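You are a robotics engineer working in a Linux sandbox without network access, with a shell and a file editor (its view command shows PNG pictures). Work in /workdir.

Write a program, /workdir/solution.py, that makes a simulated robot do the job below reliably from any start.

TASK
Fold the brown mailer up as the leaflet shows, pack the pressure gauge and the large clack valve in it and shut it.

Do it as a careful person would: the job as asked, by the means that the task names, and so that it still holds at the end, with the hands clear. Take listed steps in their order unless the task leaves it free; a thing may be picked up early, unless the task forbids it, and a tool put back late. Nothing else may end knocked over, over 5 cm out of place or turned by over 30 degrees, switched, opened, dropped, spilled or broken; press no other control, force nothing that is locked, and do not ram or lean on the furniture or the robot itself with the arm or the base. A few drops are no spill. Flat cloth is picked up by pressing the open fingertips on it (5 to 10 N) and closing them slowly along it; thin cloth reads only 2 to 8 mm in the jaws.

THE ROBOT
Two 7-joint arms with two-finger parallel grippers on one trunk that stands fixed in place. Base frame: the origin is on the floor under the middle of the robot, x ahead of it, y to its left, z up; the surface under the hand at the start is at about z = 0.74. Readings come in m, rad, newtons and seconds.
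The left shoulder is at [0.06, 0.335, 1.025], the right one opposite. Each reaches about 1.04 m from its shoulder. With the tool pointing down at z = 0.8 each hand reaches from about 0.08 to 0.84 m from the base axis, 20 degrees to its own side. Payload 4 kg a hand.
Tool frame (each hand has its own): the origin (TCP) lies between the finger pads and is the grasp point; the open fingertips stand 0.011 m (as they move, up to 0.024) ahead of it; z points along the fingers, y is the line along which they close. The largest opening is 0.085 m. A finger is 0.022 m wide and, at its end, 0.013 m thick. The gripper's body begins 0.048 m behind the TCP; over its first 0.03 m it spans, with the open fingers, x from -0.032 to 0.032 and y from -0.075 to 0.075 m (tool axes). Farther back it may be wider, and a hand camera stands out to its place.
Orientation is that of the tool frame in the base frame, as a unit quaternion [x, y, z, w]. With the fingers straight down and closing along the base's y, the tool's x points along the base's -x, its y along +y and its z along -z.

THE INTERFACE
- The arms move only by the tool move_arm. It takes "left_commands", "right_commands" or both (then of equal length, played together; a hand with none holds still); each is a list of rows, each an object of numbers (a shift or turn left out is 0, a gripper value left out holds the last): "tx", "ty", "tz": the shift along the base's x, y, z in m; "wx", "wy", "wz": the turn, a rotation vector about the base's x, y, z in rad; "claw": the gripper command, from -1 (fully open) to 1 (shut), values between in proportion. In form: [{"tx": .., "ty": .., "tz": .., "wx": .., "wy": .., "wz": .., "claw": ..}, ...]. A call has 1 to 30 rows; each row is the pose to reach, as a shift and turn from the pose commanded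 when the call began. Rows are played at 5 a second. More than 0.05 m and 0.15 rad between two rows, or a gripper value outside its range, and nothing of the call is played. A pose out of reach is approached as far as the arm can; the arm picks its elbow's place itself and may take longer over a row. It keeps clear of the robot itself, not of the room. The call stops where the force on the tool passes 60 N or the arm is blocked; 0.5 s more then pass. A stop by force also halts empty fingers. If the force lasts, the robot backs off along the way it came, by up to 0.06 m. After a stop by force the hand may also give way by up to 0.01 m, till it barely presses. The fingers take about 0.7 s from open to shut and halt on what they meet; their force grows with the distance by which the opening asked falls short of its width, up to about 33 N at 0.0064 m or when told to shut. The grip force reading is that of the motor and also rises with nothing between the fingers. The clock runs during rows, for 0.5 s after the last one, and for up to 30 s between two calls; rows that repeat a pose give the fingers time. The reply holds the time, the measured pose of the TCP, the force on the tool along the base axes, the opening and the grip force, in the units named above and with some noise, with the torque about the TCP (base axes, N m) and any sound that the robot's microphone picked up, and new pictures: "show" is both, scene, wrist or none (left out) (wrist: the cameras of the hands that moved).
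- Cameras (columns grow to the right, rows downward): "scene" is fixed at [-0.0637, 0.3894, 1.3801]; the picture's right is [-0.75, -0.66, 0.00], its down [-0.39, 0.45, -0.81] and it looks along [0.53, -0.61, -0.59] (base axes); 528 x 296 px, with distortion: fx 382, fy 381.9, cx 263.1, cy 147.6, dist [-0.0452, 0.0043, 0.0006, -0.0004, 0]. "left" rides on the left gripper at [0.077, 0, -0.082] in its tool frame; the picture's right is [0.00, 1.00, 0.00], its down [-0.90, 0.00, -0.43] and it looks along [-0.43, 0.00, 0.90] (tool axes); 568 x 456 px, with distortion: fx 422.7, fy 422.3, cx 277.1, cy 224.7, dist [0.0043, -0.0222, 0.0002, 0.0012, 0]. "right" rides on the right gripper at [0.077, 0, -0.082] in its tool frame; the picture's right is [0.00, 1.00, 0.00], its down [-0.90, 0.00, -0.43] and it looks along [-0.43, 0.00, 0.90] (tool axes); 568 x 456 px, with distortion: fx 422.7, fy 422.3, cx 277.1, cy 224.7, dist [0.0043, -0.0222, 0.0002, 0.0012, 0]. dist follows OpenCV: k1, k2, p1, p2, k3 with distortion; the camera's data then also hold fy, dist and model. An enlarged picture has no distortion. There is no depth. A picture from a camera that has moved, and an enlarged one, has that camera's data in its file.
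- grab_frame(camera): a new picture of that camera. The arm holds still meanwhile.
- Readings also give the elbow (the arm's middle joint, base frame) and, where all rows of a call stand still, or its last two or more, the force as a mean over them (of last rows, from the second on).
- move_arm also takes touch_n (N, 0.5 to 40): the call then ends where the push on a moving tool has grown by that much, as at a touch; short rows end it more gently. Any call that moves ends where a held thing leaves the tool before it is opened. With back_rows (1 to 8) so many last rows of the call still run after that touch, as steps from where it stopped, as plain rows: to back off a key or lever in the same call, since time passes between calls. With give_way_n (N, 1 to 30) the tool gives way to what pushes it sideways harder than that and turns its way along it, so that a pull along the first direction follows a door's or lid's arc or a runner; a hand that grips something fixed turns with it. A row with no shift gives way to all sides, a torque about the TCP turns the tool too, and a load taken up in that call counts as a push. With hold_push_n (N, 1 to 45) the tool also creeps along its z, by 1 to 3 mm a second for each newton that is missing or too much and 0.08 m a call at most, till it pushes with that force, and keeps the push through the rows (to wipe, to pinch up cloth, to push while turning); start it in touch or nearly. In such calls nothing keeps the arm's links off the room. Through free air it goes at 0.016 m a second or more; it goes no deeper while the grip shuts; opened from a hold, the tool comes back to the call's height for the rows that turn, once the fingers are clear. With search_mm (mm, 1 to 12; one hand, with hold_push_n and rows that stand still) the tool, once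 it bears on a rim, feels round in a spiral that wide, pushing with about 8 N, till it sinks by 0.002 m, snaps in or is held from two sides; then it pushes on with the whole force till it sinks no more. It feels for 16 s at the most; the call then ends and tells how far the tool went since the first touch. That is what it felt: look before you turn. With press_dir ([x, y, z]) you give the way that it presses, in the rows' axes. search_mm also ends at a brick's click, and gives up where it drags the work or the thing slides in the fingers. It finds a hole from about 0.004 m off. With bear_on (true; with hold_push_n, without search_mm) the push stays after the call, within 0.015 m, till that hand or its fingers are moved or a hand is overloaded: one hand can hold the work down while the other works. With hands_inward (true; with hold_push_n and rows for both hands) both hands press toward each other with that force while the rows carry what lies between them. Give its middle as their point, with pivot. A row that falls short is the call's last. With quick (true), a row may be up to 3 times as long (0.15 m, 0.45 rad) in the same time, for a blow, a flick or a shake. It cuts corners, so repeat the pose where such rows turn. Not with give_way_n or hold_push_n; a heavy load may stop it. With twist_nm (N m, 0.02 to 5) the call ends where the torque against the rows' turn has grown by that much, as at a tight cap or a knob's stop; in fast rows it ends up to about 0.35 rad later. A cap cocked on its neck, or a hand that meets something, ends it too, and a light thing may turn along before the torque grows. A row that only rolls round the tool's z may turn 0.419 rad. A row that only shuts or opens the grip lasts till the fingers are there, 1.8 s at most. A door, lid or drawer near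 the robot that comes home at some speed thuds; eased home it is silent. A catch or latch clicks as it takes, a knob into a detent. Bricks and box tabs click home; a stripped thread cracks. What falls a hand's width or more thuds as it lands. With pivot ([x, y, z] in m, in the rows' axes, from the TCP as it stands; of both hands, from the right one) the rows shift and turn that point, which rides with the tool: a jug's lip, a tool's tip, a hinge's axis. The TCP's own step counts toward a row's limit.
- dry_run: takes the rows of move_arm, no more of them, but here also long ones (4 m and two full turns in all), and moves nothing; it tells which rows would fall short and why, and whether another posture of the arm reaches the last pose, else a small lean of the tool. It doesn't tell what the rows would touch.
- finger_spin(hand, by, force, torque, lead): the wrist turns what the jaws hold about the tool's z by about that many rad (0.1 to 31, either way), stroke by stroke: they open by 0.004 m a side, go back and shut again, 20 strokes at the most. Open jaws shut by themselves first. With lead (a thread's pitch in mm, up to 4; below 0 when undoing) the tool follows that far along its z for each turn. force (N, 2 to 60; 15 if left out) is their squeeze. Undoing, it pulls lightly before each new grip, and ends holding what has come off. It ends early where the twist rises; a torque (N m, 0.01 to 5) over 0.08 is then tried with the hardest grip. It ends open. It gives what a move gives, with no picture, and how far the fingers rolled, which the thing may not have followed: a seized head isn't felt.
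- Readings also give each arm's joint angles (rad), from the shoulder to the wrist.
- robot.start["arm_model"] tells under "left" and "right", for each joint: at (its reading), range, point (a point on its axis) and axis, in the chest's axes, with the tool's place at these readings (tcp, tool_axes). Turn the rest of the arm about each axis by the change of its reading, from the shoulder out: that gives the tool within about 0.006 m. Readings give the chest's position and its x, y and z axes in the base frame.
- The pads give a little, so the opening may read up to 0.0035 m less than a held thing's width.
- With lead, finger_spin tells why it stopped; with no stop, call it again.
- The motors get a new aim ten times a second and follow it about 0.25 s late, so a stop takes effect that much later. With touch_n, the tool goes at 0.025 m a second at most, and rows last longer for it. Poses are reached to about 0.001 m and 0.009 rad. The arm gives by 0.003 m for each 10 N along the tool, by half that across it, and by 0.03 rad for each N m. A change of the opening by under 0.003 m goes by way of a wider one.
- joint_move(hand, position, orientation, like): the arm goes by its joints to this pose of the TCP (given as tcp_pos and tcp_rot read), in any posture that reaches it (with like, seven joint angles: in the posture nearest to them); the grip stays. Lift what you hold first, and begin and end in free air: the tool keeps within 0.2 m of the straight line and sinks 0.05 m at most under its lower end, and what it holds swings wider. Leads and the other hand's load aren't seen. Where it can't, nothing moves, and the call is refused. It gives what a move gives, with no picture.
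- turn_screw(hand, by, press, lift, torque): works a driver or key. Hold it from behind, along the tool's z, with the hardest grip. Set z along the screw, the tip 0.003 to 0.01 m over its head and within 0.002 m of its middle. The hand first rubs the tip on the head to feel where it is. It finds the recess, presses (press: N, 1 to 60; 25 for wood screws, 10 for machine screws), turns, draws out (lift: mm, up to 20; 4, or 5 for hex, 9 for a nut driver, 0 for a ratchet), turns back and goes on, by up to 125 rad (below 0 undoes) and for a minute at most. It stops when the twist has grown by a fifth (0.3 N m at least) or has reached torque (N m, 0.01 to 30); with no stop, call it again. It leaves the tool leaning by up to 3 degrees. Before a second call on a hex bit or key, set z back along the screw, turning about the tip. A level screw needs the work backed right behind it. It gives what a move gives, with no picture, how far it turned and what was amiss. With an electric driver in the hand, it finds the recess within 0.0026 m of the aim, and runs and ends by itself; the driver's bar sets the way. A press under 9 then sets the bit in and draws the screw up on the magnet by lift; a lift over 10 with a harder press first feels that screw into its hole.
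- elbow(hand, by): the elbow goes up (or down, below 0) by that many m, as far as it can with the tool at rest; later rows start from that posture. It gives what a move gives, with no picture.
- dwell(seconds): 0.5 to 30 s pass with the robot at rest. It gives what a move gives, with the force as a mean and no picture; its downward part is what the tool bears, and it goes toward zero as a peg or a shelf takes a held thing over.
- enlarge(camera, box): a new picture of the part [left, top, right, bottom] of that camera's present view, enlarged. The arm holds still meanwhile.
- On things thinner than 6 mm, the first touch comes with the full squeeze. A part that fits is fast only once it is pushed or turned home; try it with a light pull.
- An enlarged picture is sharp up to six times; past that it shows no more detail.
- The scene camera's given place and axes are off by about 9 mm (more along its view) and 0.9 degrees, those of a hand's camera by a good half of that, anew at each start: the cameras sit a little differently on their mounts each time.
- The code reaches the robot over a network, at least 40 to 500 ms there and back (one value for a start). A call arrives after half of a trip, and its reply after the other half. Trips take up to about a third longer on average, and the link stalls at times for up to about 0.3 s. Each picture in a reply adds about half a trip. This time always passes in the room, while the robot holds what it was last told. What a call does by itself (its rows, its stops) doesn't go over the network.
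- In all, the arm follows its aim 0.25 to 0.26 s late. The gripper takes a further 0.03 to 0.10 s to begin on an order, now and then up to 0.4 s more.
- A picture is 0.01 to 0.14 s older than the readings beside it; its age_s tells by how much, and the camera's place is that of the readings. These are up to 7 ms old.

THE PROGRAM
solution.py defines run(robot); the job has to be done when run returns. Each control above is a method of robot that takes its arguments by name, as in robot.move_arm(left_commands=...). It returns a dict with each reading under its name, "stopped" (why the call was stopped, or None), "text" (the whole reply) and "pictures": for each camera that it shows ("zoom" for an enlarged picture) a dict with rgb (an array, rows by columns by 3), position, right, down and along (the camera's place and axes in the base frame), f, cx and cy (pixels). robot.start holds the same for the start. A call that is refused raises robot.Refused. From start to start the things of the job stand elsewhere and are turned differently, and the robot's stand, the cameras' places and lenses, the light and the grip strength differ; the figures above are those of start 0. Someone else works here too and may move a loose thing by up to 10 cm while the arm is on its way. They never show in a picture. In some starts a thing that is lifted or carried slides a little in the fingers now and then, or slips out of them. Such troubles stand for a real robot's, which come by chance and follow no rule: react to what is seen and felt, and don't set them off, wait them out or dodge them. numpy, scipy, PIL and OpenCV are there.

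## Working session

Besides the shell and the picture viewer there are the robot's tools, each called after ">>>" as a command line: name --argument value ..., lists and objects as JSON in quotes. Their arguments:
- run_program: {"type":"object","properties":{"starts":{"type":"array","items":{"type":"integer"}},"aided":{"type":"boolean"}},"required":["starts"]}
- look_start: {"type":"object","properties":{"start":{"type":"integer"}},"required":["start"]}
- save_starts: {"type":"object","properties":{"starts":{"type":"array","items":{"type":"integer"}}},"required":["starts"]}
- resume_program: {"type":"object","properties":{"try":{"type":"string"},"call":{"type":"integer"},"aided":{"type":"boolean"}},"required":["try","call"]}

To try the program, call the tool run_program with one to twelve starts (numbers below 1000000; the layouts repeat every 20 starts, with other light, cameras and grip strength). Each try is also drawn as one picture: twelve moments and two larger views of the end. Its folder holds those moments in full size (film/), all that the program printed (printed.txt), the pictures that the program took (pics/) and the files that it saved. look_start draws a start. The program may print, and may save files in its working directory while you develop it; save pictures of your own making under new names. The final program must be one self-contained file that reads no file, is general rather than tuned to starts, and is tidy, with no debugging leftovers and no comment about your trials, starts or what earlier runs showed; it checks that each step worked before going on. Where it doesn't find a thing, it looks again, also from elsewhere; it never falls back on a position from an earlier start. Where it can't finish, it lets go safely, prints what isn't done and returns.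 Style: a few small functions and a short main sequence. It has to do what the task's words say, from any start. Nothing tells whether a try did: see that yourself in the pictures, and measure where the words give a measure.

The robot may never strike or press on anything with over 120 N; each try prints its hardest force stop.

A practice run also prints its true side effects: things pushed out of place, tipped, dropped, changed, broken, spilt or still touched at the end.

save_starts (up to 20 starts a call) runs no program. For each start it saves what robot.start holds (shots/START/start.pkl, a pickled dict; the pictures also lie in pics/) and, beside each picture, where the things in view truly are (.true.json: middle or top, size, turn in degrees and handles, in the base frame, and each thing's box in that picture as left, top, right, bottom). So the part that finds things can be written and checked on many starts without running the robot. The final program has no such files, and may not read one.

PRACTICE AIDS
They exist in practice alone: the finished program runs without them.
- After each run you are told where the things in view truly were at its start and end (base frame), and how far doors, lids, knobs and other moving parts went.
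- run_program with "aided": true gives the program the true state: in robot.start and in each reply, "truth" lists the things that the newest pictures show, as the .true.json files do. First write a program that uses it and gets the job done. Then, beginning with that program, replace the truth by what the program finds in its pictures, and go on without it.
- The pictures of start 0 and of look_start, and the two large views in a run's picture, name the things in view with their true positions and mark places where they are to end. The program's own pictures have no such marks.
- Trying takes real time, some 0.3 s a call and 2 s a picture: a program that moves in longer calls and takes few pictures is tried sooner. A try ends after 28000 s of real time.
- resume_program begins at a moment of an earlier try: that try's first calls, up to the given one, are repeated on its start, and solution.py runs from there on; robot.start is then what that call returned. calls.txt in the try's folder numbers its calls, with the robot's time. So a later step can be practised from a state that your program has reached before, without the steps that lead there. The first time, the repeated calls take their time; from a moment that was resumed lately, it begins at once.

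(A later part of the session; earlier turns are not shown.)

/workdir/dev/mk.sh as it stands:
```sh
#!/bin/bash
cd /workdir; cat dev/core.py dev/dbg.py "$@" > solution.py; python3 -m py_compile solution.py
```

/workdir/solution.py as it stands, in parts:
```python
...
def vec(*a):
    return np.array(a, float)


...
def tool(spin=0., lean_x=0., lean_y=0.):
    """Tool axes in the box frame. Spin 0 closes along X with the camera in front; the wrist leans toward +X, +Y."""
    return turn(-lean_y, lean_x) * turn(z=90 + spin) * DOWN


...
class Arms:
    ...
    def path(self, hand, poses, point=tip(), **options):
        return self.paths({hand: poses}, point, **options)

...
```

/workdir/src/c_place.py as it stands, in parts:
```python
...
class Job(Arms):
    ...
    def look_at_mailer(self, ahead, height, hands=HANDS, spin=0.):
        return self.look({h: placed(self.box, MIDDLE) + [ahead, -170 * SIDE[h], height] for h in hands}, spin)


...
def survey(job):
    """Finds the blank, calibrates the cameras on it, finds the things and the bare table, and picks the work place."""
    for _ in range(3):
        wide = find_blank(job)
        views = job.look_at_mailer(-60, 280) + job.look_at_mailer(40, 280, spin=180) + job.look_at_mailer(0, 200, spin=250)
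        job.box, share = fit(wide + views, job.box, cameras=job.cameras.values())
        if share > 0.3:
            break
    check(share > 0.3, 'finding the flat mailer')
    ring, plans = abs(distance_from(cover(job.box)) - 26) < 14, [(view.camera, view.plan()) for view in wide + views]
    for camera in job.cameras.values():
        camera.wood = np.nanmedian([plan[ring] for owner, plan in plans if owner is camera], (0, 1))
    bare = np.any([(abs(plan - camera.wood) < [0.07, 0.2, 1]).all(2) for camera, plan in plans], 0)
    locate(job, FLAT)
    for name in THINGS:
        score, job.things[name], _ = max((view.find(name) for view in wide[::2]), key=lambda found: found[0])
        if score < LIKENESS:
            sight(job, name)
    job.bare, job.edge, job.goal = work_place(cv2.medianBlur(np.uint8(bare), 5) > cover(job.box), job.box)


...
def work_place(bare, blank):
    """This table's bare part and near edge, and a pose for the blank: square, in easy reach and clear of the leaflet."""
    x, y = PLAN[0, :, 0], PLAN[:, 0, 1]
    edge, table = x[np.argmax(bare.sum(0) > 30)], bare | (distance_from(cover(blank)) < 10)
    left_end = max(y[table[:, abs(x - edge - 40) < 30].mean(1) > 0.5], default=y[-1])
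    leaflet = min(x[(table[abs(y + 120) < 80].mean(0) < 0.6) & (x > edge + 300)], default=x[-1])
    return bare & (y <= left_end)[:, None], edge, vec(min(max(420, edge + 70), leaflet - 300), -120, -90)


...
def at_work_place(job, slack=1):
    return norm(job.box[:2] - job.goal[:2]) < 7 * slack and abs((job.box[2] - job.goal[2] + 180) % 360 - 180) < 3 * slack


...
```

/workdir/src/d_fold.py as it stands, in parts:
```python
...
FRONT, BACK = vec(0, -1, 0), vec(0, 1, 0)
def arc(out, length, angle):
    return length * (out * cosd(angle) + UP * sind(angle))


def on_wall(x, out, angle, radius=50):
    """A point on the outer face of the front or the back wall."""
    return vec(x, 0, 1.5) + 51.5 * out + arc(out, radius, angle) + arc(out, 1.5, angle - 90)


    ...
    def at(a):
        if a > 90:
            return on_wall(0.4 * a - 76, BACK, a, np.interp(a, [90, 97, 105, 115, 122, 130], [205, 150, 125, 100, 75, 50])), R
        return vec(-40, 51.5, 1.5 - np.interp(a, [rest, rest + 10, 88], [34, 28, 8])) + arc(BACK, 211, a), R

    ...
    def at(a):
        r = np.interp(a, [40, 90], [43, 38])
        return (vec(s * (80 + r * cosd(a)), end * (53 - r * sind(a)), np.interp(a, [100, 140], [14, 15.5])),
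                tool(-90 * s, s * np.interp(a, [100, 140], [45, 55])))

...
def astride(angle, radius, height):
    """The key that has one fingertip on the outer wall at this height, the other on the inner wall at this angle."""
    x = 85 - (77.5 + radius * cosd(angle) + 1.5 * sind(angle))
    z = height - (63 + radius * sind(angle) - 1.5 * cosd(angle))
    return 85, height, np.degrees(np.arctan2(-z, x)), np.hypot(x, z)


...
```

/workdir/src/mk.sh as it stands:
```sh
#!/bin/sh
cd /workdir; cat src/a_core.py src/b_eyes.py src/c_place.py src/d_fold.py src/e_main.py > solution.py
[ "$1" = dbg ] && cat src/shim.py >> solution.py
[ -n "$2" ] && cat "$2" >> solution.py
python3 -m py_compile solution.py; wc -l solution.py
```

```bash
cd /workdir && cat src/d_fold.py src/e_main.py
```

```text
# ---------------------------------------------------------------- raising the front and back walls

FRONT, BACK = vec(0, -1, 0), vec(0, 1, 0)


def arc(out, length, angle):
    return length * (out * cosd(angle) + UP * sind(angle))


def on_wall(x, out, angle, radius=50):
    """A point on the outer face of the front or the back wall."""
    return vec(x, 0, 1.5) + 51.5 * out + arc(out, radius, angle) + arc(out, 1.5, angle - 90)


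def pin(job, hand, angles, *hold):
    """Holds the mailer down with one hand and measures it with the other, again if it had been moved."""
    for _ in range(3):
        expected = job.box
        job.hold(hand, *hold)
        locate(job, angles, [HAND[-SIDE[hand]]])
        if norm(job.box - expected) < 9:
            return
        job.release(hand)
    raise NotDone('holding the mailer down')


def pin_floor(job, x, y, angles):
    pin(job, 'left', angles, vec(x, y, 3), tool(0, -32), tip(y=7.5), 0, 38, 0.35)


def pin_flap(job, s, angles):
    pin(job, HAND[s], angles, vec(s * 146, 0, 10), tool(-90 * s, 45 * s), tip(85), 80, 35)


def lift_edge(job, x, length, push, top):
    """Lifts the front edge by friction about a crease that far behind it, then lets it go; False if it slipped."""
    R, P, edge = tool(), tip(x=-11), vec(x, -112, 0)
    beside, crease, lifted = edge + 8 * FRONT, edge - length * FRONT, True
    job.path('right', [(beside + [60, -15, 110], R), (beside + 50 * UP, R)] + [(beside + 8 * UP, R)] * 2, P, gap=0)
    job.settle('right')
    for height in (0, 1.3):  # Level with the table's top, the finger may catch on the table's own edge.
        job.path('right', [(beside + height * UP, R)] * 2 + [(edge + 2 * FRONT + height * UP, R)], P)
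        if job.force('right') @ FRONT < 3:
            break
    job.shift('right', 0, rest=3, push=-push * FRONT)
    for low in range(0, top, 18):
        start = job.where('right', P) - arc(FRONT, length, low)
        job.path('right', [(start + arc(FRONT, length, a), R) for a in np.linspace(low, low + 18, 7)[1:]], P,
                 pace=7, push=-arc(FRONT, push, low + 4))
        lifted = job.force('right') @ FRONT > 2.5
        if not lifted:
            break
    job.path('right', [(crease + arc(FRONT, length + 10, a), R) for a in (low + 10, top * 0.6, top / 3, top / 3)], P, pace=25)
    job.settle('right')
    return lifted


def crease_back(job, attempt):
    """Lays the blank square and bends its back crease once, so that the lid's end stands off the table."""
    set_out(job)
    pin_floor(job, -22, 85, FLAT)
    lifted = at_work_place(job, 2) and lift_edge(job, -22, 163, 12 + 2 * attempt, 54)
    job.shift('right', [80, 0, 60])
    job.release('left')
    return lifted


def overbend(job, x, out, R):
    """Holds a wall far over for a while, so that it springs back to upright; False if the finger feels no wall."""
    P = tip(x=-11)
    job.path('right', [(on_wall(x, out, a), R) for a in (135, 150, 150)], P, pace=4)
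    p = job.where('right', P)
    reached = np.degrees(np.arctan2(p[2] - 1.5, p @ out - 51.5))
    job.go('right', on_wall(x, out, 150 + np.clip(145.3 - reached, 0, 8)), R, P, pace=4)
    job.dwell(8)
    return norm(job.force('right')) > 3


def raise_front(job):
    R, leant, P = tool(), tool(0, 15), tip(x=-11)
    pin_floor(job, 24, 25, BACK_CREASED)
    until_done(lambda attempt: lift_edge(job, 24, 60, 16 + attempt, 36), 'lifting the front wall', 4)
    job.path('right', [(vec(24, y, z), R) for y, z in ((-120, 22), (-120, 2), (-114, 2))], P, pace=25)
    job.shift('right', 0, rest=5, push=4 * BACK)
    start = job.where('right', P) - arc(FRONT, 60, 13)
    job.path('right', [(start + arc(FRONT, 60, a), R) for a in np.linspace(13, 45, 8)[1:]], P, pace=10, push=4 * BACK)
    job.path('right', [(vec(35, -75, 31), tool(0, 6)), (vec(55, -45, 32), leant), (on_wall(55, FRONT, 122, 46), leant),
                       (on_wall(55, FRONT, 133), leant)], P, pace=12)
    felt = overbend(job, 55, FRONT, leant)
    job.path('right', [(on_wall(55, FRONT, 130), leant), (on_wall(55, FRONT, 110), leant), (vec(55, -80, 50), tool(0, 10)),
                       (vec(55, -85, 90), R)], P, pace=15)
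    job.release('left', 110)
    check(felt, 'raising the front wall')


def raise_back(job):
    """Pushes the back wall up by the lid's end, then slides down the lid onto the wall itself."""
    R, P, rest = tool(-180), tip(x=-11), BACK_CREASED['back']

    def at(a):
        if a > 90:
            return on_wall(0.4 * a - 76, BACK, a, np.interp(a, [90, 97, 105, 115, 122, 130], [205, 150, 125, 100, 75, 50])), R
        return vec(-40, 51.5, 1.5 - np.interp(a, [rest, rest + 10, 88], [34, 28, 8])) + arc(BACK, 211, a), R

    pin_flap(job, -1, FRONT_UP)
    job.path('right', [(vec(60, 100, 160), tool(-90)), *[(vec(-40, 274, z), tool(-180, 0, -8)) for z in (130, 18)],
                       (vec(-40, 260, 18), R)], P, gap=0)
    job.path('right', [at(a) for a in [*np.linspace(rest, 30, 8), *np.linspace(32, 90, 24), *np.linspace(92, 128, 18)]], P)
    felt = overbend(job, -22, BACK, R)
    job.path('right', [at(a) for a in (140, 128, 122, 115, 105, 97, 90)] + [(vec(-40, 170, z), R) for z in (205, 260)], P)
    job.path('right', [(vec(150, 170, 260), tool(-120, 20)), (vec(220, 0, 150), tool(-90, 45))])
    job.release('left', 40)
    check(felt, 'raising the back wall')


# ---------------------------------------------------------------- folding the ears in

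def fold_ear(job, s, end):
    """Sweeps an ear far inward with a fingertip and holds it there a moment."""
    def at(a):
        r = np.interp(a, [40, 90], [43, 38])
        return (vec(s * (80 + r * cosd(a)), end * (53 - r * sind(a)), np.interp(a, [100, 140], [14, 15.5])),
                tool(-90 * s, s * np.interp(a, [100, 140], [45, 55])))

    R = at(0)[1]
    sweep = [*np.arange(-35, 10, 7), *np.linspace(14, 143, 14), *[143] * 17, *np.arange(130, 40, -15)]
    around = [(vec(s * x, end * y, z), R) for x, y, z in ((160, 20, 35), (156, 55, 18), (152, 78, 14), (140, 82, 14),
                                                              (125, 82, 14))]
    job.path(HAND[s], around[:1], gap=0)
    job.path(HAND[s], [*around[1:], *map(at, sweep), (vec(s * 140, end * 25, 30), R)], pace=20)


def fold_ears(job, s):
    """Folds both ears of a side in and nudges them into line."""
    hand, R, P = HAND[s], tool(-90 * s, 45 * s), tip(24)
    fold_ear(job, s, -1)
    fold_ear(job, s, 1)
    job.path(hand, [(vec(s * 135, 0, 20), R)] * 3, P, gap=24)
    job.path(hand, [(vec(s * x, 0, z), R) for x, z in ((84, 15), (84, 15), (84, 15), (110, 18), (165, 70))], P, pace=10)


def square_walls(job):
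    """Nudges the front and back walls upright again."""
    R = tool()
    job.path('left', [(vec(-150, -70, 130), tool(45, -20)), (vec(-35, -98, 110), R), (vec(-35, -95, 45), R)], gap=0)
    job.path('left', [(vec(-35, y, 45), R) for y in (-78, -65, -65, -65)], pace=6)
    job.path('left', [(vec(-35, y, z), R) for y, z in ((-90, 45), (-90, 100), (-40, 240), (160, 240), (160, 185))])
    job.path('left', [(vec(-35, y, z), R) for y, z in ((90, 188), (50, 195), (50, 195), (50, 195))], pace=12)
    job.path('left', [(vec(-35, 95, 195), R), (vec(-35, 95, 245), R), (vec(-170, 20, 245), R)])


def fold_all_ears(job):
    """Each hand folds the ears of its side while the other holds the mailer; False if an ear still stands out."""
    pin_flap(job, -1, EARS_OUT)
    fold_ears(job, 1)
    job.release('left', 40)
    pin_flap(job, 1, EARS_OUT)
    fold_ears(job, -1)
    square_walls(job)
    job.release('right', 40)
    views = job.look_at_mailer(-85, 240, spin=180) + locate(job, WALLS)
    return not any(view.left_behind(job.box, EARS_OUT, WALLS) for view in views)


# ---------------------------------------------------------------- raising the side walls and rolling them over

def outer_tip(s, gap):
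    return tip(max(gap, 3), y=-s * max(gap, 3) / 2)


def key_of(job, sides=(-1, 1)):
    """X and Z of the outer fingertip, the outward lean and the gap, as a mean over hands in mirror image."""
    keys = []
    for s in sides:
        x, _, z = job.where(HAND[s], outer_tip(s, job.grip[HAND[s]]), aimed=True)
        keys.append((s * x, z, np.degrees(np.arcsin(-s * job.turned(HAND[s]).apply(UP)[0])), job.grip[HAND[s]]))
    return np.mean(keys, 0)


def jaws(job, keys, sides=(-1, 1), y=0., pace=8., **options):
    """Moves hands in mirror image through such keys. The gap changes in steps that the gripper takes directly."""
    rows, a = {HAND[s]: [] for s in sides}, key_of(job, sides)
    gap = a[3]
    for b in np.array(keys, float):
        for x, z, lean, wanted in np.linspace(a, b, int(max(abs(b - a) / [pace, pace, 5, 9])) + 2)[1:]:
            gap = wanted if abs(wanted - gap) >= 3.5 or wanted == 0 else gap
            for s in sides:
                rows[HAND[s]].append(job.row(vec(s * x, y, z), tool(0, s * lean), outer_tip(s, gap), gap))
        a = b
    job.play(rows, **options)


def bend_flaps(job):
    """Lifts the ends of both side flaps by friction, beside their tabs, so that their upper creases give way."""
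    beside_tab, squeeze = dict(y=-28), dict(y=-28, hold_push_n=5.5, hands_inward=True)
    job.paths({h: [(vec(SIDE[h] * 178, -28, 100), tool(0, 4 * SIDE[h]))] for h in HANDS}, tip(85), gap=85)
    jaws(job, [(218, 3, 4, 85)], pace=30, **beside_tab)
    jaws(job, [(218, 3, 4, 85)] * 5 + [(209.5, 3, 4, 85)] * 2, hold_push_n=2.5, **beside_tab)
    jaws(job, [(209, 0, 4, 85)] * 4, **squeeze)
    x = key_of(job)[0]
    jaws(job, [(x + 58 * (cosd(a) - 1), 68 * sind(a), 4, 85) for a in np.linspace(0, 40, 14)[1:]], **squeeze)
    x = key_of(job)[0]
    if x > 185:
        jaws(job, [(x - 8, 49, 4, 85), (x - 14, 52, 4, 85)], pace=4, **beside_tab)
    jaws(job, [(203, 46, 4, 85), (214, 35, 10, 70), (222, 18, 20, 45)], **beside_tab)
    return x > 185


def grip_flaps(job):
    """Bends the side flaps, pushes their ends upright and pinches them; False if a hand holds no card."""
    if bend_flaps(job):
        jaws(job, [(222, 18, 20, 45), (220, 3, 20, 45), (205, 3, 20, 45), (195.3, 16, 24, 45), (183.3, 29, 28, 45),
                   (170.3, 38.4, 30, 45)], pace=6)
        jaws(job, [(147, 30, 0, 30)] + [(147, 30, 0, 0)] * 3)
        if all(1.5 < job.gap(hand) < 5 for hand in HANDS):
            return True
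        jaws(job, [(180, 36, 0, 60), (195, 100, 0, 60)])
    locate(job, WALLS)
    return False


def raise_sides(job):
    """Draws the outer walls up by the flaps' ends, then pushes them upright and the ends over the ears."""
    def link(a):
        return 147 + 59 * (cosd(a) - cosd(7)), 30 + 59 * (sind(a) - sind(7)), 0, 0

    until_done(lambda _: grip_flaps(job), 'gripping the side flaps', 4)
    jaws(job, [link(a) for a in (*np.linspace(12, 66, 11), *[66] * 7, 58, 50, 42, 34, 34)])
    x, z = link(34)[:2]
    jaws(job, [(x + 30, z + 6, 0, 60), (x + 30, z + 6, 0, 60), (x + 45, 125, 5, 60)], pace=15)
    jaws(job, [(235, 110, 25, 60), (225, 30, 33, 60)], pace=20)
    jaws(job, [(150, 24, 48, 60), (115, 32, 48, 60), (86, 44, 48, 60), (86, 44, 48, 60)], y=-8)
    jaws(job, [astride(165, 40, 44), astride(180, 40, 42), astride(200, 40, 36), astride(200, 40, 36)], y=-8)


def astride(angle, radius, height):
    """The key that has one fingertip on the outer wall at this height, the other on the inner wall at this angle."""
    x = 85 - (77.5 + radius * cosd(angle) + 1.5 * sind(angle))
    z = height - (63 + radius * sind(angle) - 1.5 * cosd(angle))
    return 85, height, np.degrees(np.arctan2(-z, x)), np.hypot(x, z)


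def latch_side(job, s):
    """Rolls an inner wall down, pinches it to the outer one and presses on top till its tab is in the slot."""
    hand, clicks = HAND[s], job.clicks
    for key in [astride(220, 46, 28), astride(237, 52, 17), (85, 11, 0, 27)] + [(85, 8, 0, gap) for gap in (20, 14, 9, 0)]:
        jaws(job, [key] * 2, [s], y=-8)
    thickness = job.gap(hand)
    jaws(job, [(90, 8, 0, 22)] * 3, [s], y=-8)
    jaws(job, [(90, 80, 0, 22)], [s], y=-8, pace=20)
    job.go(hand, (s * 80, -8, 76), tool(), gap=0, rest=2)
    job.go(hand, (s * 80, -8, 60), tool(), touch_n=15)
    job.path(hand, [(vec(s * 80, -8, 80), tool()), (vec(s * 190, -8, 130), tool(0, s * 15))])
    check(thickness < 12 and job.clicks > clicks, f'latching the {hand} side wall')


# ---------------------------------------------------------------- packing

def pack(job, name, x):
    """Brings a thing low to the left wall, lifts it over and sets it on the mailer's floor."""
    R = tool(0, -np.sign(x) * 8, -2)

    def way(start):
        wide = min(start[0], -225)
        low = [start, vec(wide, start[1], 28), vec(wide, -5, 28), vec(-150, -5, 28), vec(-140, -5, 80)]
        return [(p, tool()) for p in low] + [(vec(x, -3, 80), R), (vec(x, -3, 25), R)]

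    locate(job, TRAY)
    carry(job, name, way, 8, lambda p: all(abs(job.local(p)) < [70, 45, 1]))
    job.go('left', (-170, -40, 130), tool())


# ---------------------------------------------------------------- folding the lid's flaps and shutting it

def on_lid(x, up, inward=0., angle=-4.):
    """A point of the lid, shut by this angle. The back wall comes upright as the lid starts to shut."""
    hinge = vec(x, np.interp(angle, [-4, 10], [56.8, 54]), 62.4)
    return hinge + arc(FRONT, up, 90 - angle) + arc(FRONT, inward, -angle)


def on_wing(s, angle, up=48):
    return on_lid(s * (72 + 38 * cosd(angle)), up, 38 * sind(angle))


def on_tuck(angle):
    out = 1.5 + 11 * abs(cosd(angle))
    return on_lid(35, 99.6 + 42 * cosd(angle) + out * sind(angle), 42 * sind(angle) - out * cosd(angle))


def fold_wing(job, s, gap):
    """Sweeps a wing round with one finger of the open hand, then pinches it toward the lid."""
    hand, R, P = HAND[s], tool(-90 * s, 45 * s), tip(60, y=-34 * s)
    job.path(hand, [(on_wing(s, -30) + [50 * s, 0, 50], R), (on_wing(s, -30), R)], P, gap=60)
    job.path(hand, [(on_wing(s, a, np.interp(a, [30, 125], [48, 43])), R)
                    for a in (*np.linspace(-30, 30, 9), *np.linspace(42, 125, 8), 125, 125)], P)
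    job.go(hand, on_lid(50 * s, 43, max(1, gap / 2 - 1.5)), R, tip(gap), gap=gap, rest=5 + gap)


def leave_wing(job, s):
    job.shift(HAND[s], 0, gap=16)
    job.go(HAND[s], on_lid(50 * s, 43, 12), tool(-90 * s, 45 * s), gap=58, rest=2)
    job.shift(HAND[s], [90 * s, -3, 50], pace=15)


def square_left_wing(job):
    """Nudges the wing that served as a handle back to a right angle."""
    R = tool(0, 0, -40)
    way = [(-150, 70, 100), (-25, 70, 100), (-25, 54, 36), (-55, 54, 36), (-55, 54, 36), (-55, 54, 36), (-35, 54, 36),
           (-35, 90, 100)]
    job.path('left', [(on_lid(*p), R) for p in way[:3]], gap=0)
    job.path('left', [(on_lid(*p), R) for p in way[3:]], pace=12)


def fold_tuck(job):
    R = tool(0, 18)
    sweep = [-15, *np.linspace(-8, 27, 6), *np.linspace(40, 112, 8), *[112] * 5, *np.linspace(100, 40, 5)]
    job.path('right', [(on_lid(150, 190, 30), tool(-45, 30)), (on_lid(45, 190, -35), R)], gap=0)
    job.path('right', [(on_tuck(a), R) for a in sweep] + [(on_lid(50, 180, 20), R), (on_lid(190, 180, 40), R)])


def fold_flaps(job):
    """The right hand steadies the lid for the left wing; the left keeps hold of that for the other wing and the tuck."""
    R, p = tool(-90, 45), on_lid(52, 60)
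    locate(job, TRAY)
    job.paths({'left': [(vec(-190, 20, 170), tool(45, -30))],
               'right': [(vec(200, 0, 170), tool(-45, 30)), (p - 90 * R.apply(UP), R)]}, gap=45)
    job.go('right', p, R, pace=20, rest=1)
    job.shift('right', 0, gap=0, rest=2)
    check(job.gap('right') > 1.5, 'gripping the lid')
    fold_wing(job, -1, 0)
    check(job.gap('left') > 5, 'folding the left wing')
    job.shift('right', 0, gap=30, rest=2)
    job.shift('right', -120 * R.apply(UP))
    fold_wing(job, 1, 16)
    leave_wing(job, 1)
    fold_tuck(job)
    leave_wing(job, -1)
    square_left_wing(job)
    job.go('left', (-170, -40, 200), tool())
    check(not any(view.left_behind(job.box, TRAY, FLAPS) for view in locate(job, FLAPS)), "folding the lid's flaps")


def astride_lid(angle, clear=0):
    """The pose that has the rear fingertip on the lid, shut by this angle, and the front one on the tuck."""
    lean = np.interp(angle, [0, 55], [-8, 20])
    up = 99.6 - 39 * cosd(70 - angle + lean) / sind(110)
    return on_lid(32, up, -1.5 - clear, angle), tool(-90, 0, -lean)


def start_lid(job, behind):
    """Bends the tuck under and starts the lid's swing; False if the tuck's end wedges between the fingers."""
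    P, (p, R) = tip(42, y=21), astride_lid(-3, 9)
    job.path('right', [(p + [0, behind, z], R) for z in (80, 65)], P, gap=54)
    job.go('right', p + 6 * BACK, R, P, pace=8)
    job.path('right', [(p, R)] * 3 + [astride_lid(a) for a in np.arange(0, 14, 2)], P, gap=42, pace=8)
    if job.gap('right') < 48:
        return True
    job.shift('right', 0, gap=75, rest=2)
    job.shift('right', [0, 25, 90], pace=12)
    return False


def shut_lid(job):
    """One fingertip swings the lid down while the other keeps the tuck bent, till the tuck is inside the front wall."""
    P = tip(42, y=21)
    job.hold('left', vec(-77, -15, 66), tool(-90, -30), tip(30, x=-11), 30, 18)
    job.go('right', (150, 20, 240), tool(-60), P)
    until_done(lambda attempt: start_lid(job, 28 + 5 * attempt), 'bending the tuck under')
    job.path('right', [astride_lid(a) for a in np.arange(14, 67, 2)], P, pace=8)
    inside = [(vec(32, y, z), tool(-90, 0, -lean)) for y, z, lean in ((-6.7, 87, 17), (-9, 82, 13), (-10.5, 77, 8))]
    job.path('right', inside, P, pace=3)
    p, R = inside[-1][0], tool(-90)
    job.play({'right': [job.row(p, R, tip(gap, y=gap / 2), gap) for gap in (50, 58, 66, 75, 85, 85)]})
    P = tip(85, y=42.5)
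    job.go('right', (32, -18, 61), R, P, pace=3, touch_n=12)
    job.dwell(6)
    down = job.where('right', P)[2] < 64
    job.go('right', (32, -18, 72), R, P, pace=3, rest=3)
    job.path('right', [(vec(32, -18, 130), R), (vec(200, -18, 250), R)], P, pace=20)
    job.release('left', 40)
    job.go('left', (-150, 0, 170), tool(-90, -20), tip(85), gap=85, rest=15)
    job.shift('left', 0, show='wrist')
    check(down and View(job.reply['pictures']['left'], job.cameras['left']).lid_is_down(job.box), 'shutting the lid')


# ---------------------------------------------------------------- the job

def fold_tray(job):
    job.unwind()
    survey(job)
    until_done(lambda attempt: crease_back(job, attempt), 'creasing the back wall', 4)
    raise_front(job)
    raise_back(job)
    until_done(lambda _: fold_all_ears(job), 'folding the ears in', 2)
    raise_sides(job)
    latch_side(job, -1)
    latch_side(job, 1)


def let_go(job, hand):
    """Ends a hold, sets down a thing that is in the jaws, opens them and lifts the hand clear."""
    if hand in job.pressing:
        job.release(hand)
    if job.grip[hand] == 0 and job.gap(hand) > 25:
        job.shift(hand, (4 - job.where(hand)[2]) * UP, touch_n=4)
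    job.shift(hand, 0, gap=max(job.gap(hand), 20) + 10, rest=3, may_stop=True)
    job.shift(hand, max(0, 260 - job.where(hand)[2]) * UP, pace=20, may_stop=True)


def run(robot):
    job = Job(robot)
    to_do = [('fold the mailer up', fold_tray),
             ('pack the pressure gauge', partial(pack, name='pressure gauge', x=26)),
             ('pack the clack valve', partial(pack, name='clack valve', x=-28)),
             ("fold the lid's flaps", fold_flaps),
             ('shut the mailer', shut_lid)]
    try:
        while to_do:
            to_do[0][1](job)
            to_do.pop(0)
        print('The mailer is folded, packed and shut.')
    except (NotDone, robot.Refused) as trouble:
        print(f'Trouble: {trouble}. Not done:', ', '.join(name for name, _ in to_do))
        for hand in reversed(HANDS):
            with suppress(NotDone, robot.Refused):
                let_go(job, hand)
```

```bash
cd /workdir && awk 'length > 120 {print FILENAME": "FNR": "length}' src/[a-e]_*.py; python3 -m pyflakes solution.py 2>&1 | head; cat src/shim.py
```

```text
src/c_place.py: 62: 123
src/c_place.py: 169: 121
src/c_place.py: 220: 121
src/d_fold.py: 55: 126
src/d_fold.py: 92: 123
src/d_fold.py: 104: 126
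src/d_fold.py: 110: 123
src/d_fold.py: 112: 122
src/d_fold.py: 248: 123
src/d_fold.py: 324: 121
python3.13: No module named pyflakes


import pickle, sys, time, traceback
_SHORT={'front wall':'F','back wall':'B','lid':'L','tuck flap':'T'}
for _sd in ('left','right'):
    for _k,_v in {'front ear':'fe','back ear':'be','outer wall':'o','wall top':'t','inner wall':'i','lid wing':'w'}.items(): _SHORT[_sd+' '+_k]=_sd[0]+_v
_LOG=[]; _NOTES=[]
class Spy:
    def __init__(s,robot): s.r=robot; s.start=robot.start; s.Refused=robot.Refused
    def __getattr__(s,name):
        def call(**kw):
            f=sys._getframe(1); stack=[]; job=None
            while f and f.f_code.co_name not in('run','fold_tray'):
                stack.append('%s:%d'%(f.f_code.co_name,f.f_lineno))
                if isinstance(f.f_locals.get('self'),Arms): job=f.f_locals['self']
                f=f.f_back
            r=getattr(s.r,name)(**kw)
            want={}
            for h in HANDS:
                if h+'_commands' in kw:
                    c=kw[h+'_commands'][-1]; p,R=job.aim[h]
                    want[h]=(p+1000*vec(*[c.get(k,0) for k in('tx','ty','tz')]),(Rot.from_rotvec([c.get(k,0) for k in('wx','wy','wz')])*R).as_quat(),len(kw[h+'_commands']))
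            e={k:v for k,v in r.items() if k!='pictures'}
            e.update(stack=stack[::-1],call=name,opts={k:v for k,v in kw.items() if 'commands' not in k},box=job.box.copy(),want=want,notes=list(_NOTES),things=dict(job.things),
                     cams={h:(c.mount.copy(),c.wood) for h,c in job.cameras.items()},pictures={k:dict(v,rgb=cv2.imencode('.png',v['rgb'])[1]) for k,v in (r.get('pictures') or {}).items()},cpu=time.process_time())
            _NOTES.clear(); _LOG.append(e)
            return r
        return call
def _noting(name,f,fmt):
    def g(*a,**k):
        r=f(*a,**k); _NOTES.append((name,fmt(a,r))); return r
    return g
fit=_noting('fit',fit,lambda a,r:r)
View.find=_noting('find',View.find,lambda a,r:(a[1],*r))
_run=run
def run(robot):
    try: _run(Spy(robot))
    except Exception: traceback.print_exc(file=sys.stdout)
    finally: pickle.dump((_LOG,_NOTES),open('log.pkl','wb'))
```

```bash
cd /workdir && cp solution.py /tmp/before.py && python3 - <<'E'
import re
def sub(fn, a, b):
    s=open(fn).read(); assert s.count(a)==1,(fn,a); open(fn,'w').write(s.replace(a,b))
c='src/c_place.py'; d='src/d_fold.py'
sub(c,"""        views = job.look_at_mailer(-60, 280) + job.look_at_mailer(40, 280, spin=180) + job.look_at_mailer(0, 200, spin=250)
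""","""        views = (job.look_at_mailer(-60, 280) + job.look_at_mailer(40, 280, spin=180)
                 + job.look_at_mailer(0, 200, spin=250))
""")
sub(c,'''"""This table's bare part and near edge, and a pose for the blank: square, in easy reach and clear of the leaflet."""''',
      '''"""The table's bare part and near edge, and a pose for the blank: square, in easy reach, clear of the leaflet."""''')
sub(c,"""    return norm(job.box[:2] - job.goal[:2]) < 7 * slack and abs((job.box[2] - job.goal[2] + 180) % 360 - 180) < 3 * slack
""","""    return (norm(job.box[:2] - job.goal[:2]) < 7 * slack
            and abs((job.box[2] - job.goal[2] + 180) % 360 - 180) < 3 * slack)
""")
sub(d,"""    job.path('right', [(crease + arc(FRONT, length + 10, a), R) for a in (low + 10, top * 0.6, top / 3, top / 3)], P, pace=25)
""","""    job.path('right', [(crease + arc(FRONT, length + 10, a), R) for a in (low + 10, top * 0.6, top / 3, top / 3)], P,
             pace=25)
""")
sub(d,"""    job.path('right', [(on_wall(55, FRONT, 130), leant), (on_wall(55, FRONT, 110), leant), (vec(55, -80, 50), tool(0, 10)),
                       (vec(55, -85, 90), R)], P, pace=15)
""","""    job.path('right', [(on_wall(55, FRONT, 130), leant), (on_wall(55, FRONT, 110), leant),
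                       (vec(55, -80, 50), tool(0, 10)), (vec(55, -85, 90), R)], P, pace=15)
""")
sub(d,"""            return on_wall(0.4 * a - 76, BACK, a, np.interp(a, [90, 97, 105, 115, 122, 130], [205, 150, 125, 100, 75, 50])), R
""","""            return on_wall(0.4 * a - 76, BACK, a,
                           np.interp(a, [90, 97, 105, 115, 122, 130], [205, 150, 125, 100, 75, 50])), R
""")
sub(d,"""    job.path('right', [at(a) for a in [*np.linspace(rest, 30, 8), *np.linspace(32, 90, 24), *np.linspace(92, 128, 18)]], P)
""","""    job.path('right', [at(a) for a in [*np.linspace(rest, 30, 8), *np.linspace(32, 90, 24),
                                       *np.linspace(92, 128, 18)]], P)
""")
sub(d,"""    job.path('right', [at(a) for a in (140, 128, 122, 115, 105, 97, 90)] + [(vec(-40, 170, z), R) for z in (205, 260)], P)
""","""    job.path('right', [at(a) for a in (140, 128, 122, 115, 105, 97, 90)]
             + [(vec(-40, 170, z), R) for z in (205, 260)], P)
""")
sub(d,"""    for key in [astride(220, 46, 28), astride(237, 52, 17), (85, 11, 0, 27)] + [(85, 8, 0, gap) for gap in (20, 14, 9, 0)]:
""","""    for key in ([astride(220, 46, 28), astride(237, 52, 17), (85, 11, 0, 27)]
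                + [(85, 8, 0, gap) for gap in (20, 14, 9, 0)]):
""")
sub(d,'''"""The right hand steadies the lid for the left wing; the left keeps hold of that for the other wing and the tuck."""''',
      '''"""The right hand steadies the lid for the left wing; the left then holds that for the other wing and the tuck."""''')
sub(d,"""    around = [(vec(s * x, end * y, z), R) for x, y, z in ((160, 20, 35), (156, 55, 18), (152, 78, 14), (140, 82, 14),
                                                              (125, 82, 14))]
""","""    around = [(vec(s * x, end * y, z), R)
              for x, y, z in ((160, 20, 35), (156, 55, 18), (152, 78, 14), (140, 82, 14), (125, 82, 14))]
""")
E
src/mk.sh; awk 'length > 120 {print FNR": "length}' solution.py
python3 - <<'E'
import ast
def d(f):
    t=ast.parse(open(f).read())
    for n in ast.walk(t):
        if isinstance(n,(ast.FunctionDef,ast.ClassDef,ast.Module)) and ast.get_docstring(n): n.body=n.body[1:] or [ast.Pass()]
    return ast.dump(t)
print('same code:', d('/tmp/before.py')==d('/workdir/solution.py'))
t=ast.parse(open('/workdir/solution.py').read())
names=[n.id for n in ast.walk(t) if isinstance(n,ast.Name) and isinstance(n.ctx,ast.Load)]+[n.attr for n in ast.walk(t) if isinstance(n,ast.Attribute) and isinstance(n.ctx,ast.Load)]
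defs=[n.name for n in ast.walk(t) if isinstance(n,(ast.FunctionDef,ast.ClassDef))]+[n.id for n in ast.walk(t) if isinstance(n,ast.Name) and isinstance(n.ctx,ast.Store)]+[n.attr for n in ast.walk(t) if isinstance(n,ast.Attribute) and isinstance(n.ctx,ast.Store)]
print('unused:', sorted(set(defs)-set(names)))
E
grep -n "truth\|open(\|pickle\|print(" solution.py; cp solution.py dev/sol075_final.py
```

```text
1115 solution.py
same code: True
unused: ['_', 'run']
1110:        print('The mailer is folded, packed and shut.')
1112:        print(f'Trouble: {trouble}. Not done:', ', '.join(name for name, _ in to_do))
```

>>> run_program --starts '[100,101,102,103,104,105,106,107,108,109,110,111]' --aided false

```text
start 100: the program ran to its end; ended at 751 s after 285 calls; force stops 0; side effects: none; picture: runs/075_start100/film.png
truly, at the start (base frame, m): brown mailer middle [0.368, -0.149, 0.741], turned -93.0 degrees; pressure gauge middle [0.497, 0.061, 0.748], turned 55.0 degrees; brown mailer inside top [0.371, -0.15, 0.743], turned -93.0 degrees; large clack valve middle [0.482, 0.149, 0.749], turned -31.0 degrees; brown mailer right lid wing middle [0.524, -0.253, 0.741], turned to 0.0 degrees (shut 90.0, open 0.0); brown mailer right back ear middle [0.442, -0.256, 0.741], turned to 0.0 degrees (shut 90.0, open 0.0); brown mailer lid middle [0.53, -0.159, 0.741], turned to -0.0 degrees (shut 90.0, open 0.0); brown mailer back wall middle [0.45, -0.154, 0.741], turned to -0.0 degrees (shut 90.0, open 0.0); brown mailer right outer wall middle [0.361, -0.263, 0.741], turned to -0.0 degrees (shut 90.0, open 0.0); brown mailer tuck flap middle [0.606, -0.163, 0.741], turned to -0.0 degrees (shut 90.0, open 0.0); brown mailer right wall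 top middle [0.359, -0.297, 0.741], turned to -0.0 degrees (shut 90.0, open 0.0); brown mailer right inner wall middle [0.357, -0.33, 0.741], turned to -0.0 degrees (shut 90.0, open 0.0); brown mailer left lid wing middle [0.535, -0.065, 0.741], turned to 0.0 degrees (shut 90.0, open 0.0); brown mailer left back ear middle [0.454, -0.052, 0.741], turned to 0.0 degrees (shut 90.0, open 0.0); brown mailer right front ear middle [0.281, -0.247, 0.741], turned to -0.0 degrees (shut 90.0, open 0.0); brown mailer front wall middle [0.286, -0.145, 0.741], turned to 0.0 degrees (shut 90.0, open 0.0)
truly, at the end (base frame, m): brown mailer middle [0.389, -0.133, 0.741], turned -90.0 degrees; brown mailer left wall top middle [0.389, -0.052, 0.803], turned to 88.8 degrees (shut 90.0, open 0.0); brown mailer left outer wall middle [0.389, -0.049, 0.772], turned to 89.5 degrees (shut 90.0, open 0.0); brown mailer left lid wing middle [0.39, -0.061, 0.778], turned to 89.9 degrees (shut 90.0, open 0.0); brown mailer left inner wall middle [0.389, -0.056, 0.773], turned to 90.5 degrees (shut 90.0, open 0.0); brown mailer left front ear middle [0.358, -0.052, 0.772], turned to 89.4 degrees (shut 90.0, open 0.0); brown mailer lid middle [0.389, -0.133, 0.8], turned to 91.3 degrees (shut 90.0, open 0.0); brown mailer tuck flap middle [0.34, -0.133, 0.771], turned to 88.1 degrees (shut 90.0, open 0.0); brown mailer front wall middle [0.335, -0.133, 0.772], turned to 85.3 degrees (shut 90.0, open 0.0); brown mailer back wall middle [0.44, -0.133, 0.772], turned to 91.2 degrees (shut 90.0, open 0.0); brown mailer right wall top middle [0.389, -0.213, 0.802], turned to 92.5 degrees (shut 90.0, open 0.0); brown mailer right front ear middle [0.357, -0.213, 0.772], turned to 89.4 degrees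 (shut 90.0, open 0.0); brown mailer right outer wall middle [0.389, -0.216, 0.772], turned to 89.6 degrees (shut 90.0, open 0.0); brown mailer right inner wall middle [0.389, -0.209, 0.773], turned to 86.9 degrees (shut 90.0, open 0.0); green t-shirt middle [0.407, -0.609, 0.773]; mailer leaflet middle [0.773, -0.135, 0.873], turned -90.0 degrees
truly, parts that move: brown mailer right lid wing turns from 90 (shut) to 0 (open) degrees: 0 at the start, -0.1 to 155.4 on the way, 90.2 at the end; brown mailer right back ear turns from 90 (shut) to 0 (open) degrees: 0 at the start, -25.1 to 150.1 on the way, 89.4 at the end; brown mailer lid turns from 90 (shut) to 0 (open) degrees: -0 at the start, -1 to 91.4 on the way, 91.3 at the end; brown mailer back wall turns from 90 (shut) to 0 (open) degrees: -0 at the start, -0 to 147 on the way, 91.2 at the end; brown mailer right outer wall turns from 90 (shut) to 0 (open) degrees: -0 at the start, -0.1 to 90.4 on the way, 89.6 at the end; brown mailer tuck flap turns from 90 (shut) to 0 (open) degrees: -0 at the start, -0 to 109.8 on the way, 88.1 at the end; brown mailer right wall top turns from 90 (shut) to 0 (open) degrees: -0 at the start, -1.1 to 96.3 on the way, 92.5 at the end; brown mailer right inner wall turns from 90 (shut) to 0 (open) degrees: -0 at the start, -0 to 98.8 on the way, 86.9 at the end
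The mailer is folded, packed and shut.

start 101: the program ran to its end; ended at 665 s after 267 calls; force stops 0; side effects: none; picture: runs/075_start101/film.png
truly, at the start (base frame, m): brown mailer middle [0.433, -0.122, 0.741], turned -120.0 degrees; pressure gauge middle [0.436, 0.228, 0.748], turned -113.0 degrees; brown mailer inside top [0.436, -0.124, 0.743], turned -120.0 degrees; large clack valve middle [0.585, 0.238, 0.749], turned -48.0 degrees; brown mailer back wall middle [0.503, -0.163, 0.741], turned to -0.0 degrees (shut 90.0, open 0.0); brown mailer right back ear middle [0.45, -0.251, 0.741], turned to 0.0 degrees (shut 90.0, open 0.0); brown mailer right lid wing middle [0.525, -0.285, 0.741], turned to 0.0 degrees (shut 90.0, open 0.0); brown mailer lid middle [0.573, -0.204, 0.741], turned to -0.0 degrees (shut 90.0, open 0.0); brown mailer right outer wall middle [0.375, -0.22, 0.741], turned to -0.0 degrees (shut 90.0, open 0.0); whistle bowl middle [0.527, 0.395, 0.799], turned -90.0 degrees; brown mailer right wall top middle [0.358, -0.249, 0.741], turned to -0.0 degrees (shut 90.0, open 0.0); brown mailer tuck flap middle [0.639, -0.243, 0.741], turned to -0.0 degrees (shut 90.0, open 0.0); brown mailer left inner wall middle [0.524, 0.034, 0.741], turned to -0.0 degrees (shut 90.0, open 0.0); brown mailer left back ear middle [0.554, -0.074, 0.741], turned to 0.0 degrees (shut 90.0, open 0.0); brown mailer left lid wing middle [0.62, -0.123, 0.741], turned to 0.0 degrees (shut 90.0, open 0.0); brown mailer right inner wall middle [0.341, -0.278, 0.741], turned to -0.0 degrees (shut 90.0, open 0.0)
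truly, at the end (base frame, m): brown mailer left wall top middle [0.432, -0.046, 0.803], turned to 84.0 degrees (shut 90.0, open 0.0); brown mailer left outer wall middle [0.432, -0.042, 0.772], turned to 89.6 degrees (shut 90.0, open 0.0); brown mailer left lid wing middle [0.433, -0.054, 0.778], turned to 91.0 degrees (shut 90.0, open 0.0); brown mailer left front ear middle [0.401, -0.045, 0.772], turned to 89.4 degrees (shut 90.0, open 0.0); brown mailer lid middle [0.43, -0.126, 0.8], turned to 91.3 degrees (shut 90.0, open 0.0); brown mailer tuck flap middle [0.381, -0.125, 0.771], turned to 88.1 degrees (shut 90.0, open 0.0); brown mailer back wall middle [0.481, -0.127, 0.772], turned to 91.2 degrees (shut 90.0, open 0.0); brown mailer front wall middle [0.376, -0.125, 0.772], turned to 85.1 degrees (shut 90.0, open 0.0); brown mailer right wall top middle [0.428, -0.206, 0.803], turned to 90.0 degrees (shut 90.0, open 0.0); brown mailer right front ear middle [0.397, -0.205, 0.772], turned to 89.4 degrees (shut 90.0, open 0.0); brown mailer right outer wall middle [0.428, -0.209, 0.772], turned to 89.5 degrees (shut 90.0, open 0.0); brown mailer right inner wall middle [0.428, -0.202, 0.773], turned to 89.3 degrees (shut 90.0, open 0.0); green t-shirt middle [0.457, -0.559, 0.773]; mailer leaflet middle [0.827, -0.09, 0.873], turned -90.0 degrees
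truly, parts that move: brown mailer back wall turns from 90 (shut) to 0 (open) degrees: -0 at the start, -0 to 148.2 on the way, 91.2 at the end; brown mailer right back ear turns from 90 (shut) to 0 (open) degrees: 0 at the start, -27.8 to 149.4 on the way, 89.4 at the end; brown mailer right lid wing turns from 90 (shut) to 0 (open) degrees: 0 at the start, 0 to 155.6 on the way, 90.1 at the end; brown mailer lid turns from 90 (shut) to 0 (open) degrees: -0 at the start, -1.2 to 91.4 on the way, 91.3 at the end; brown mailer right outer wall turns from 90 (shut) to 0 (open) degrees: -0 at the start, -0 to 90.4 on the way, 89.5 at the end; brown mailer right wall top turns from 90 (shut) to 0 (open) degrees: -0 at the start, -1.5 to 96.3 on the way, 90 at the end; brown mailer tuck flap turns from 90 (shut) to 0 (open) degrees: -0 at the start, -0 to 110.8 on the way, 88.1 at the end; brown mailer left inner wall turns from 90 (shut) to 0 (open) degrees: -0 at the start, -0 to 100.2 on the way, 95.3 at the end
The mailer is folded, packed and shut.

start 102: the program ran to its end; ended at 770 s after 296 calls; force stops 0; side effects: none; picture: runs/075_start102/film.png
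truly, at the start (base frame, m): brown mailer middle [0.353, -0.259, 0.741], turned -111.0 degrees; pressure gauge middle [0.372, 0.082, 0.748], turned -174.0 degrees; brown mailer inside top [0.357, -0.261, 0.743], turned -111.0 degrees; large clack valve middle [0.431, 0.149, 0.749], turned 23.0 degrees; whistle bowl middle [0.527, 0.245, 0.799], turned -90.0 degrees; brown mailer right lid wing middle [0.472, -0.405, 0.741], turned to 0.0 degrees (shut 90.0, open 0.0); whistle disc middle [0.459, 0.243, 0.758], turned -90.0 degrees; brown mailer left inner wall middle [0.417, -0.09, 0.741], turned to -0.0 degrees (shut 90.0, open 0.0); brown mailer lid middle [0.505, -0.317, 0.741], turned to -0.0 degrees (shut 90.0, open 0.0); brown mailer tuck flap middle [0.577, -0.344, 0.741], turned to -0.0 degrees (shut 90.0, open 0.0); brown mailer right back ear middle [0.392, -0.383, 0.741], turned to 0.0 degrees (shut 90.0, open 0.0); brown mailer left wall top middle [0.406, -0.121, 0.741], turned to -0.0 degrees (shut 90.0, open 0.0); brown mailer back wall middle [0.43, -0.288, 0.741], turned to -0.0 degrees (shut 90.0, open 0.0); copper washer middle [0.463, 0.3, 0.759], turned -90.0 degrees; whistle bell middle [0.533, 0.315, 0.773], turned -90.0 degrees; brown mailer left outer wall middle [0.394, -0.152, 0.741], turned to -0.0 degrees (shut 90.0, open 0.0)
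truly, at the end (base frame, m): brown mailer middle [0.434, -0.137, 0.741], turned -90.0 degrees; brown mailer left wall top middle [0.434, -0.057, 0.803], turned to 84.5 degrees (shut 90.0, open 0.0); brown mailer left outer wall middle [0.434, -0.054, 0.772], turned to 89.6 degrees (shut 90.0, open 0.0); brown mailer left lid wing middle [0.435, -0.067, 0.778], turned to 94.0 degrees (shut 90.0, open 0.0); brown mailer left inner wall middle [0.434, -0.061, 0.773], turned to 94.8 degrees (shut 90.0, open 0.0); brown mailer left front ear middle [0.402, -0.057, 0.772], turned to 89.4 degrees (shut 90.0, open 0.0); brown mailer lid middle [0.434, -0.137, 0.801], turned to 90.9 degrees (shut 90.0, open 0.0); brown mailer tuck flap middle [0.384, -0.137, 0.772], turned to 88.5 degrees (shut 90.0, open 0.0); brown mailer front wall middle [0.379, -0.137, 0.772], turned to 85.1 degrees (shut 90.0, open 0.0); brown mailer back wall middle [0.484, -0.137, 0.772], turned to 91.3 degrees (shut 90.0, open 0.0); brown mailer right wall top middle [0.433, -0.218, 0.803], turned to 90.3 degrees (shut 90.0, open 0.0); brown mailer right front ear middle [0.402, -0.217, 0.772], turned to 89.4 degrees (shut 90.0, open 0.0); brown mailer right outer wall middle [0.433, -0.221, 0.772], turned to 89.5 degrees (shut 90.0, open 0.0); brown mailer right inner wall middle [0.433, -0.214, 0.773], turned to 89.0 degrees (shut 90.0, open 0.0); whistle disc middle [0.459, 0.243, 0.758], turned -90.0 degrees; whistle bowl middle [0.527, 0.245, 0.799], turned -90.0 degrees
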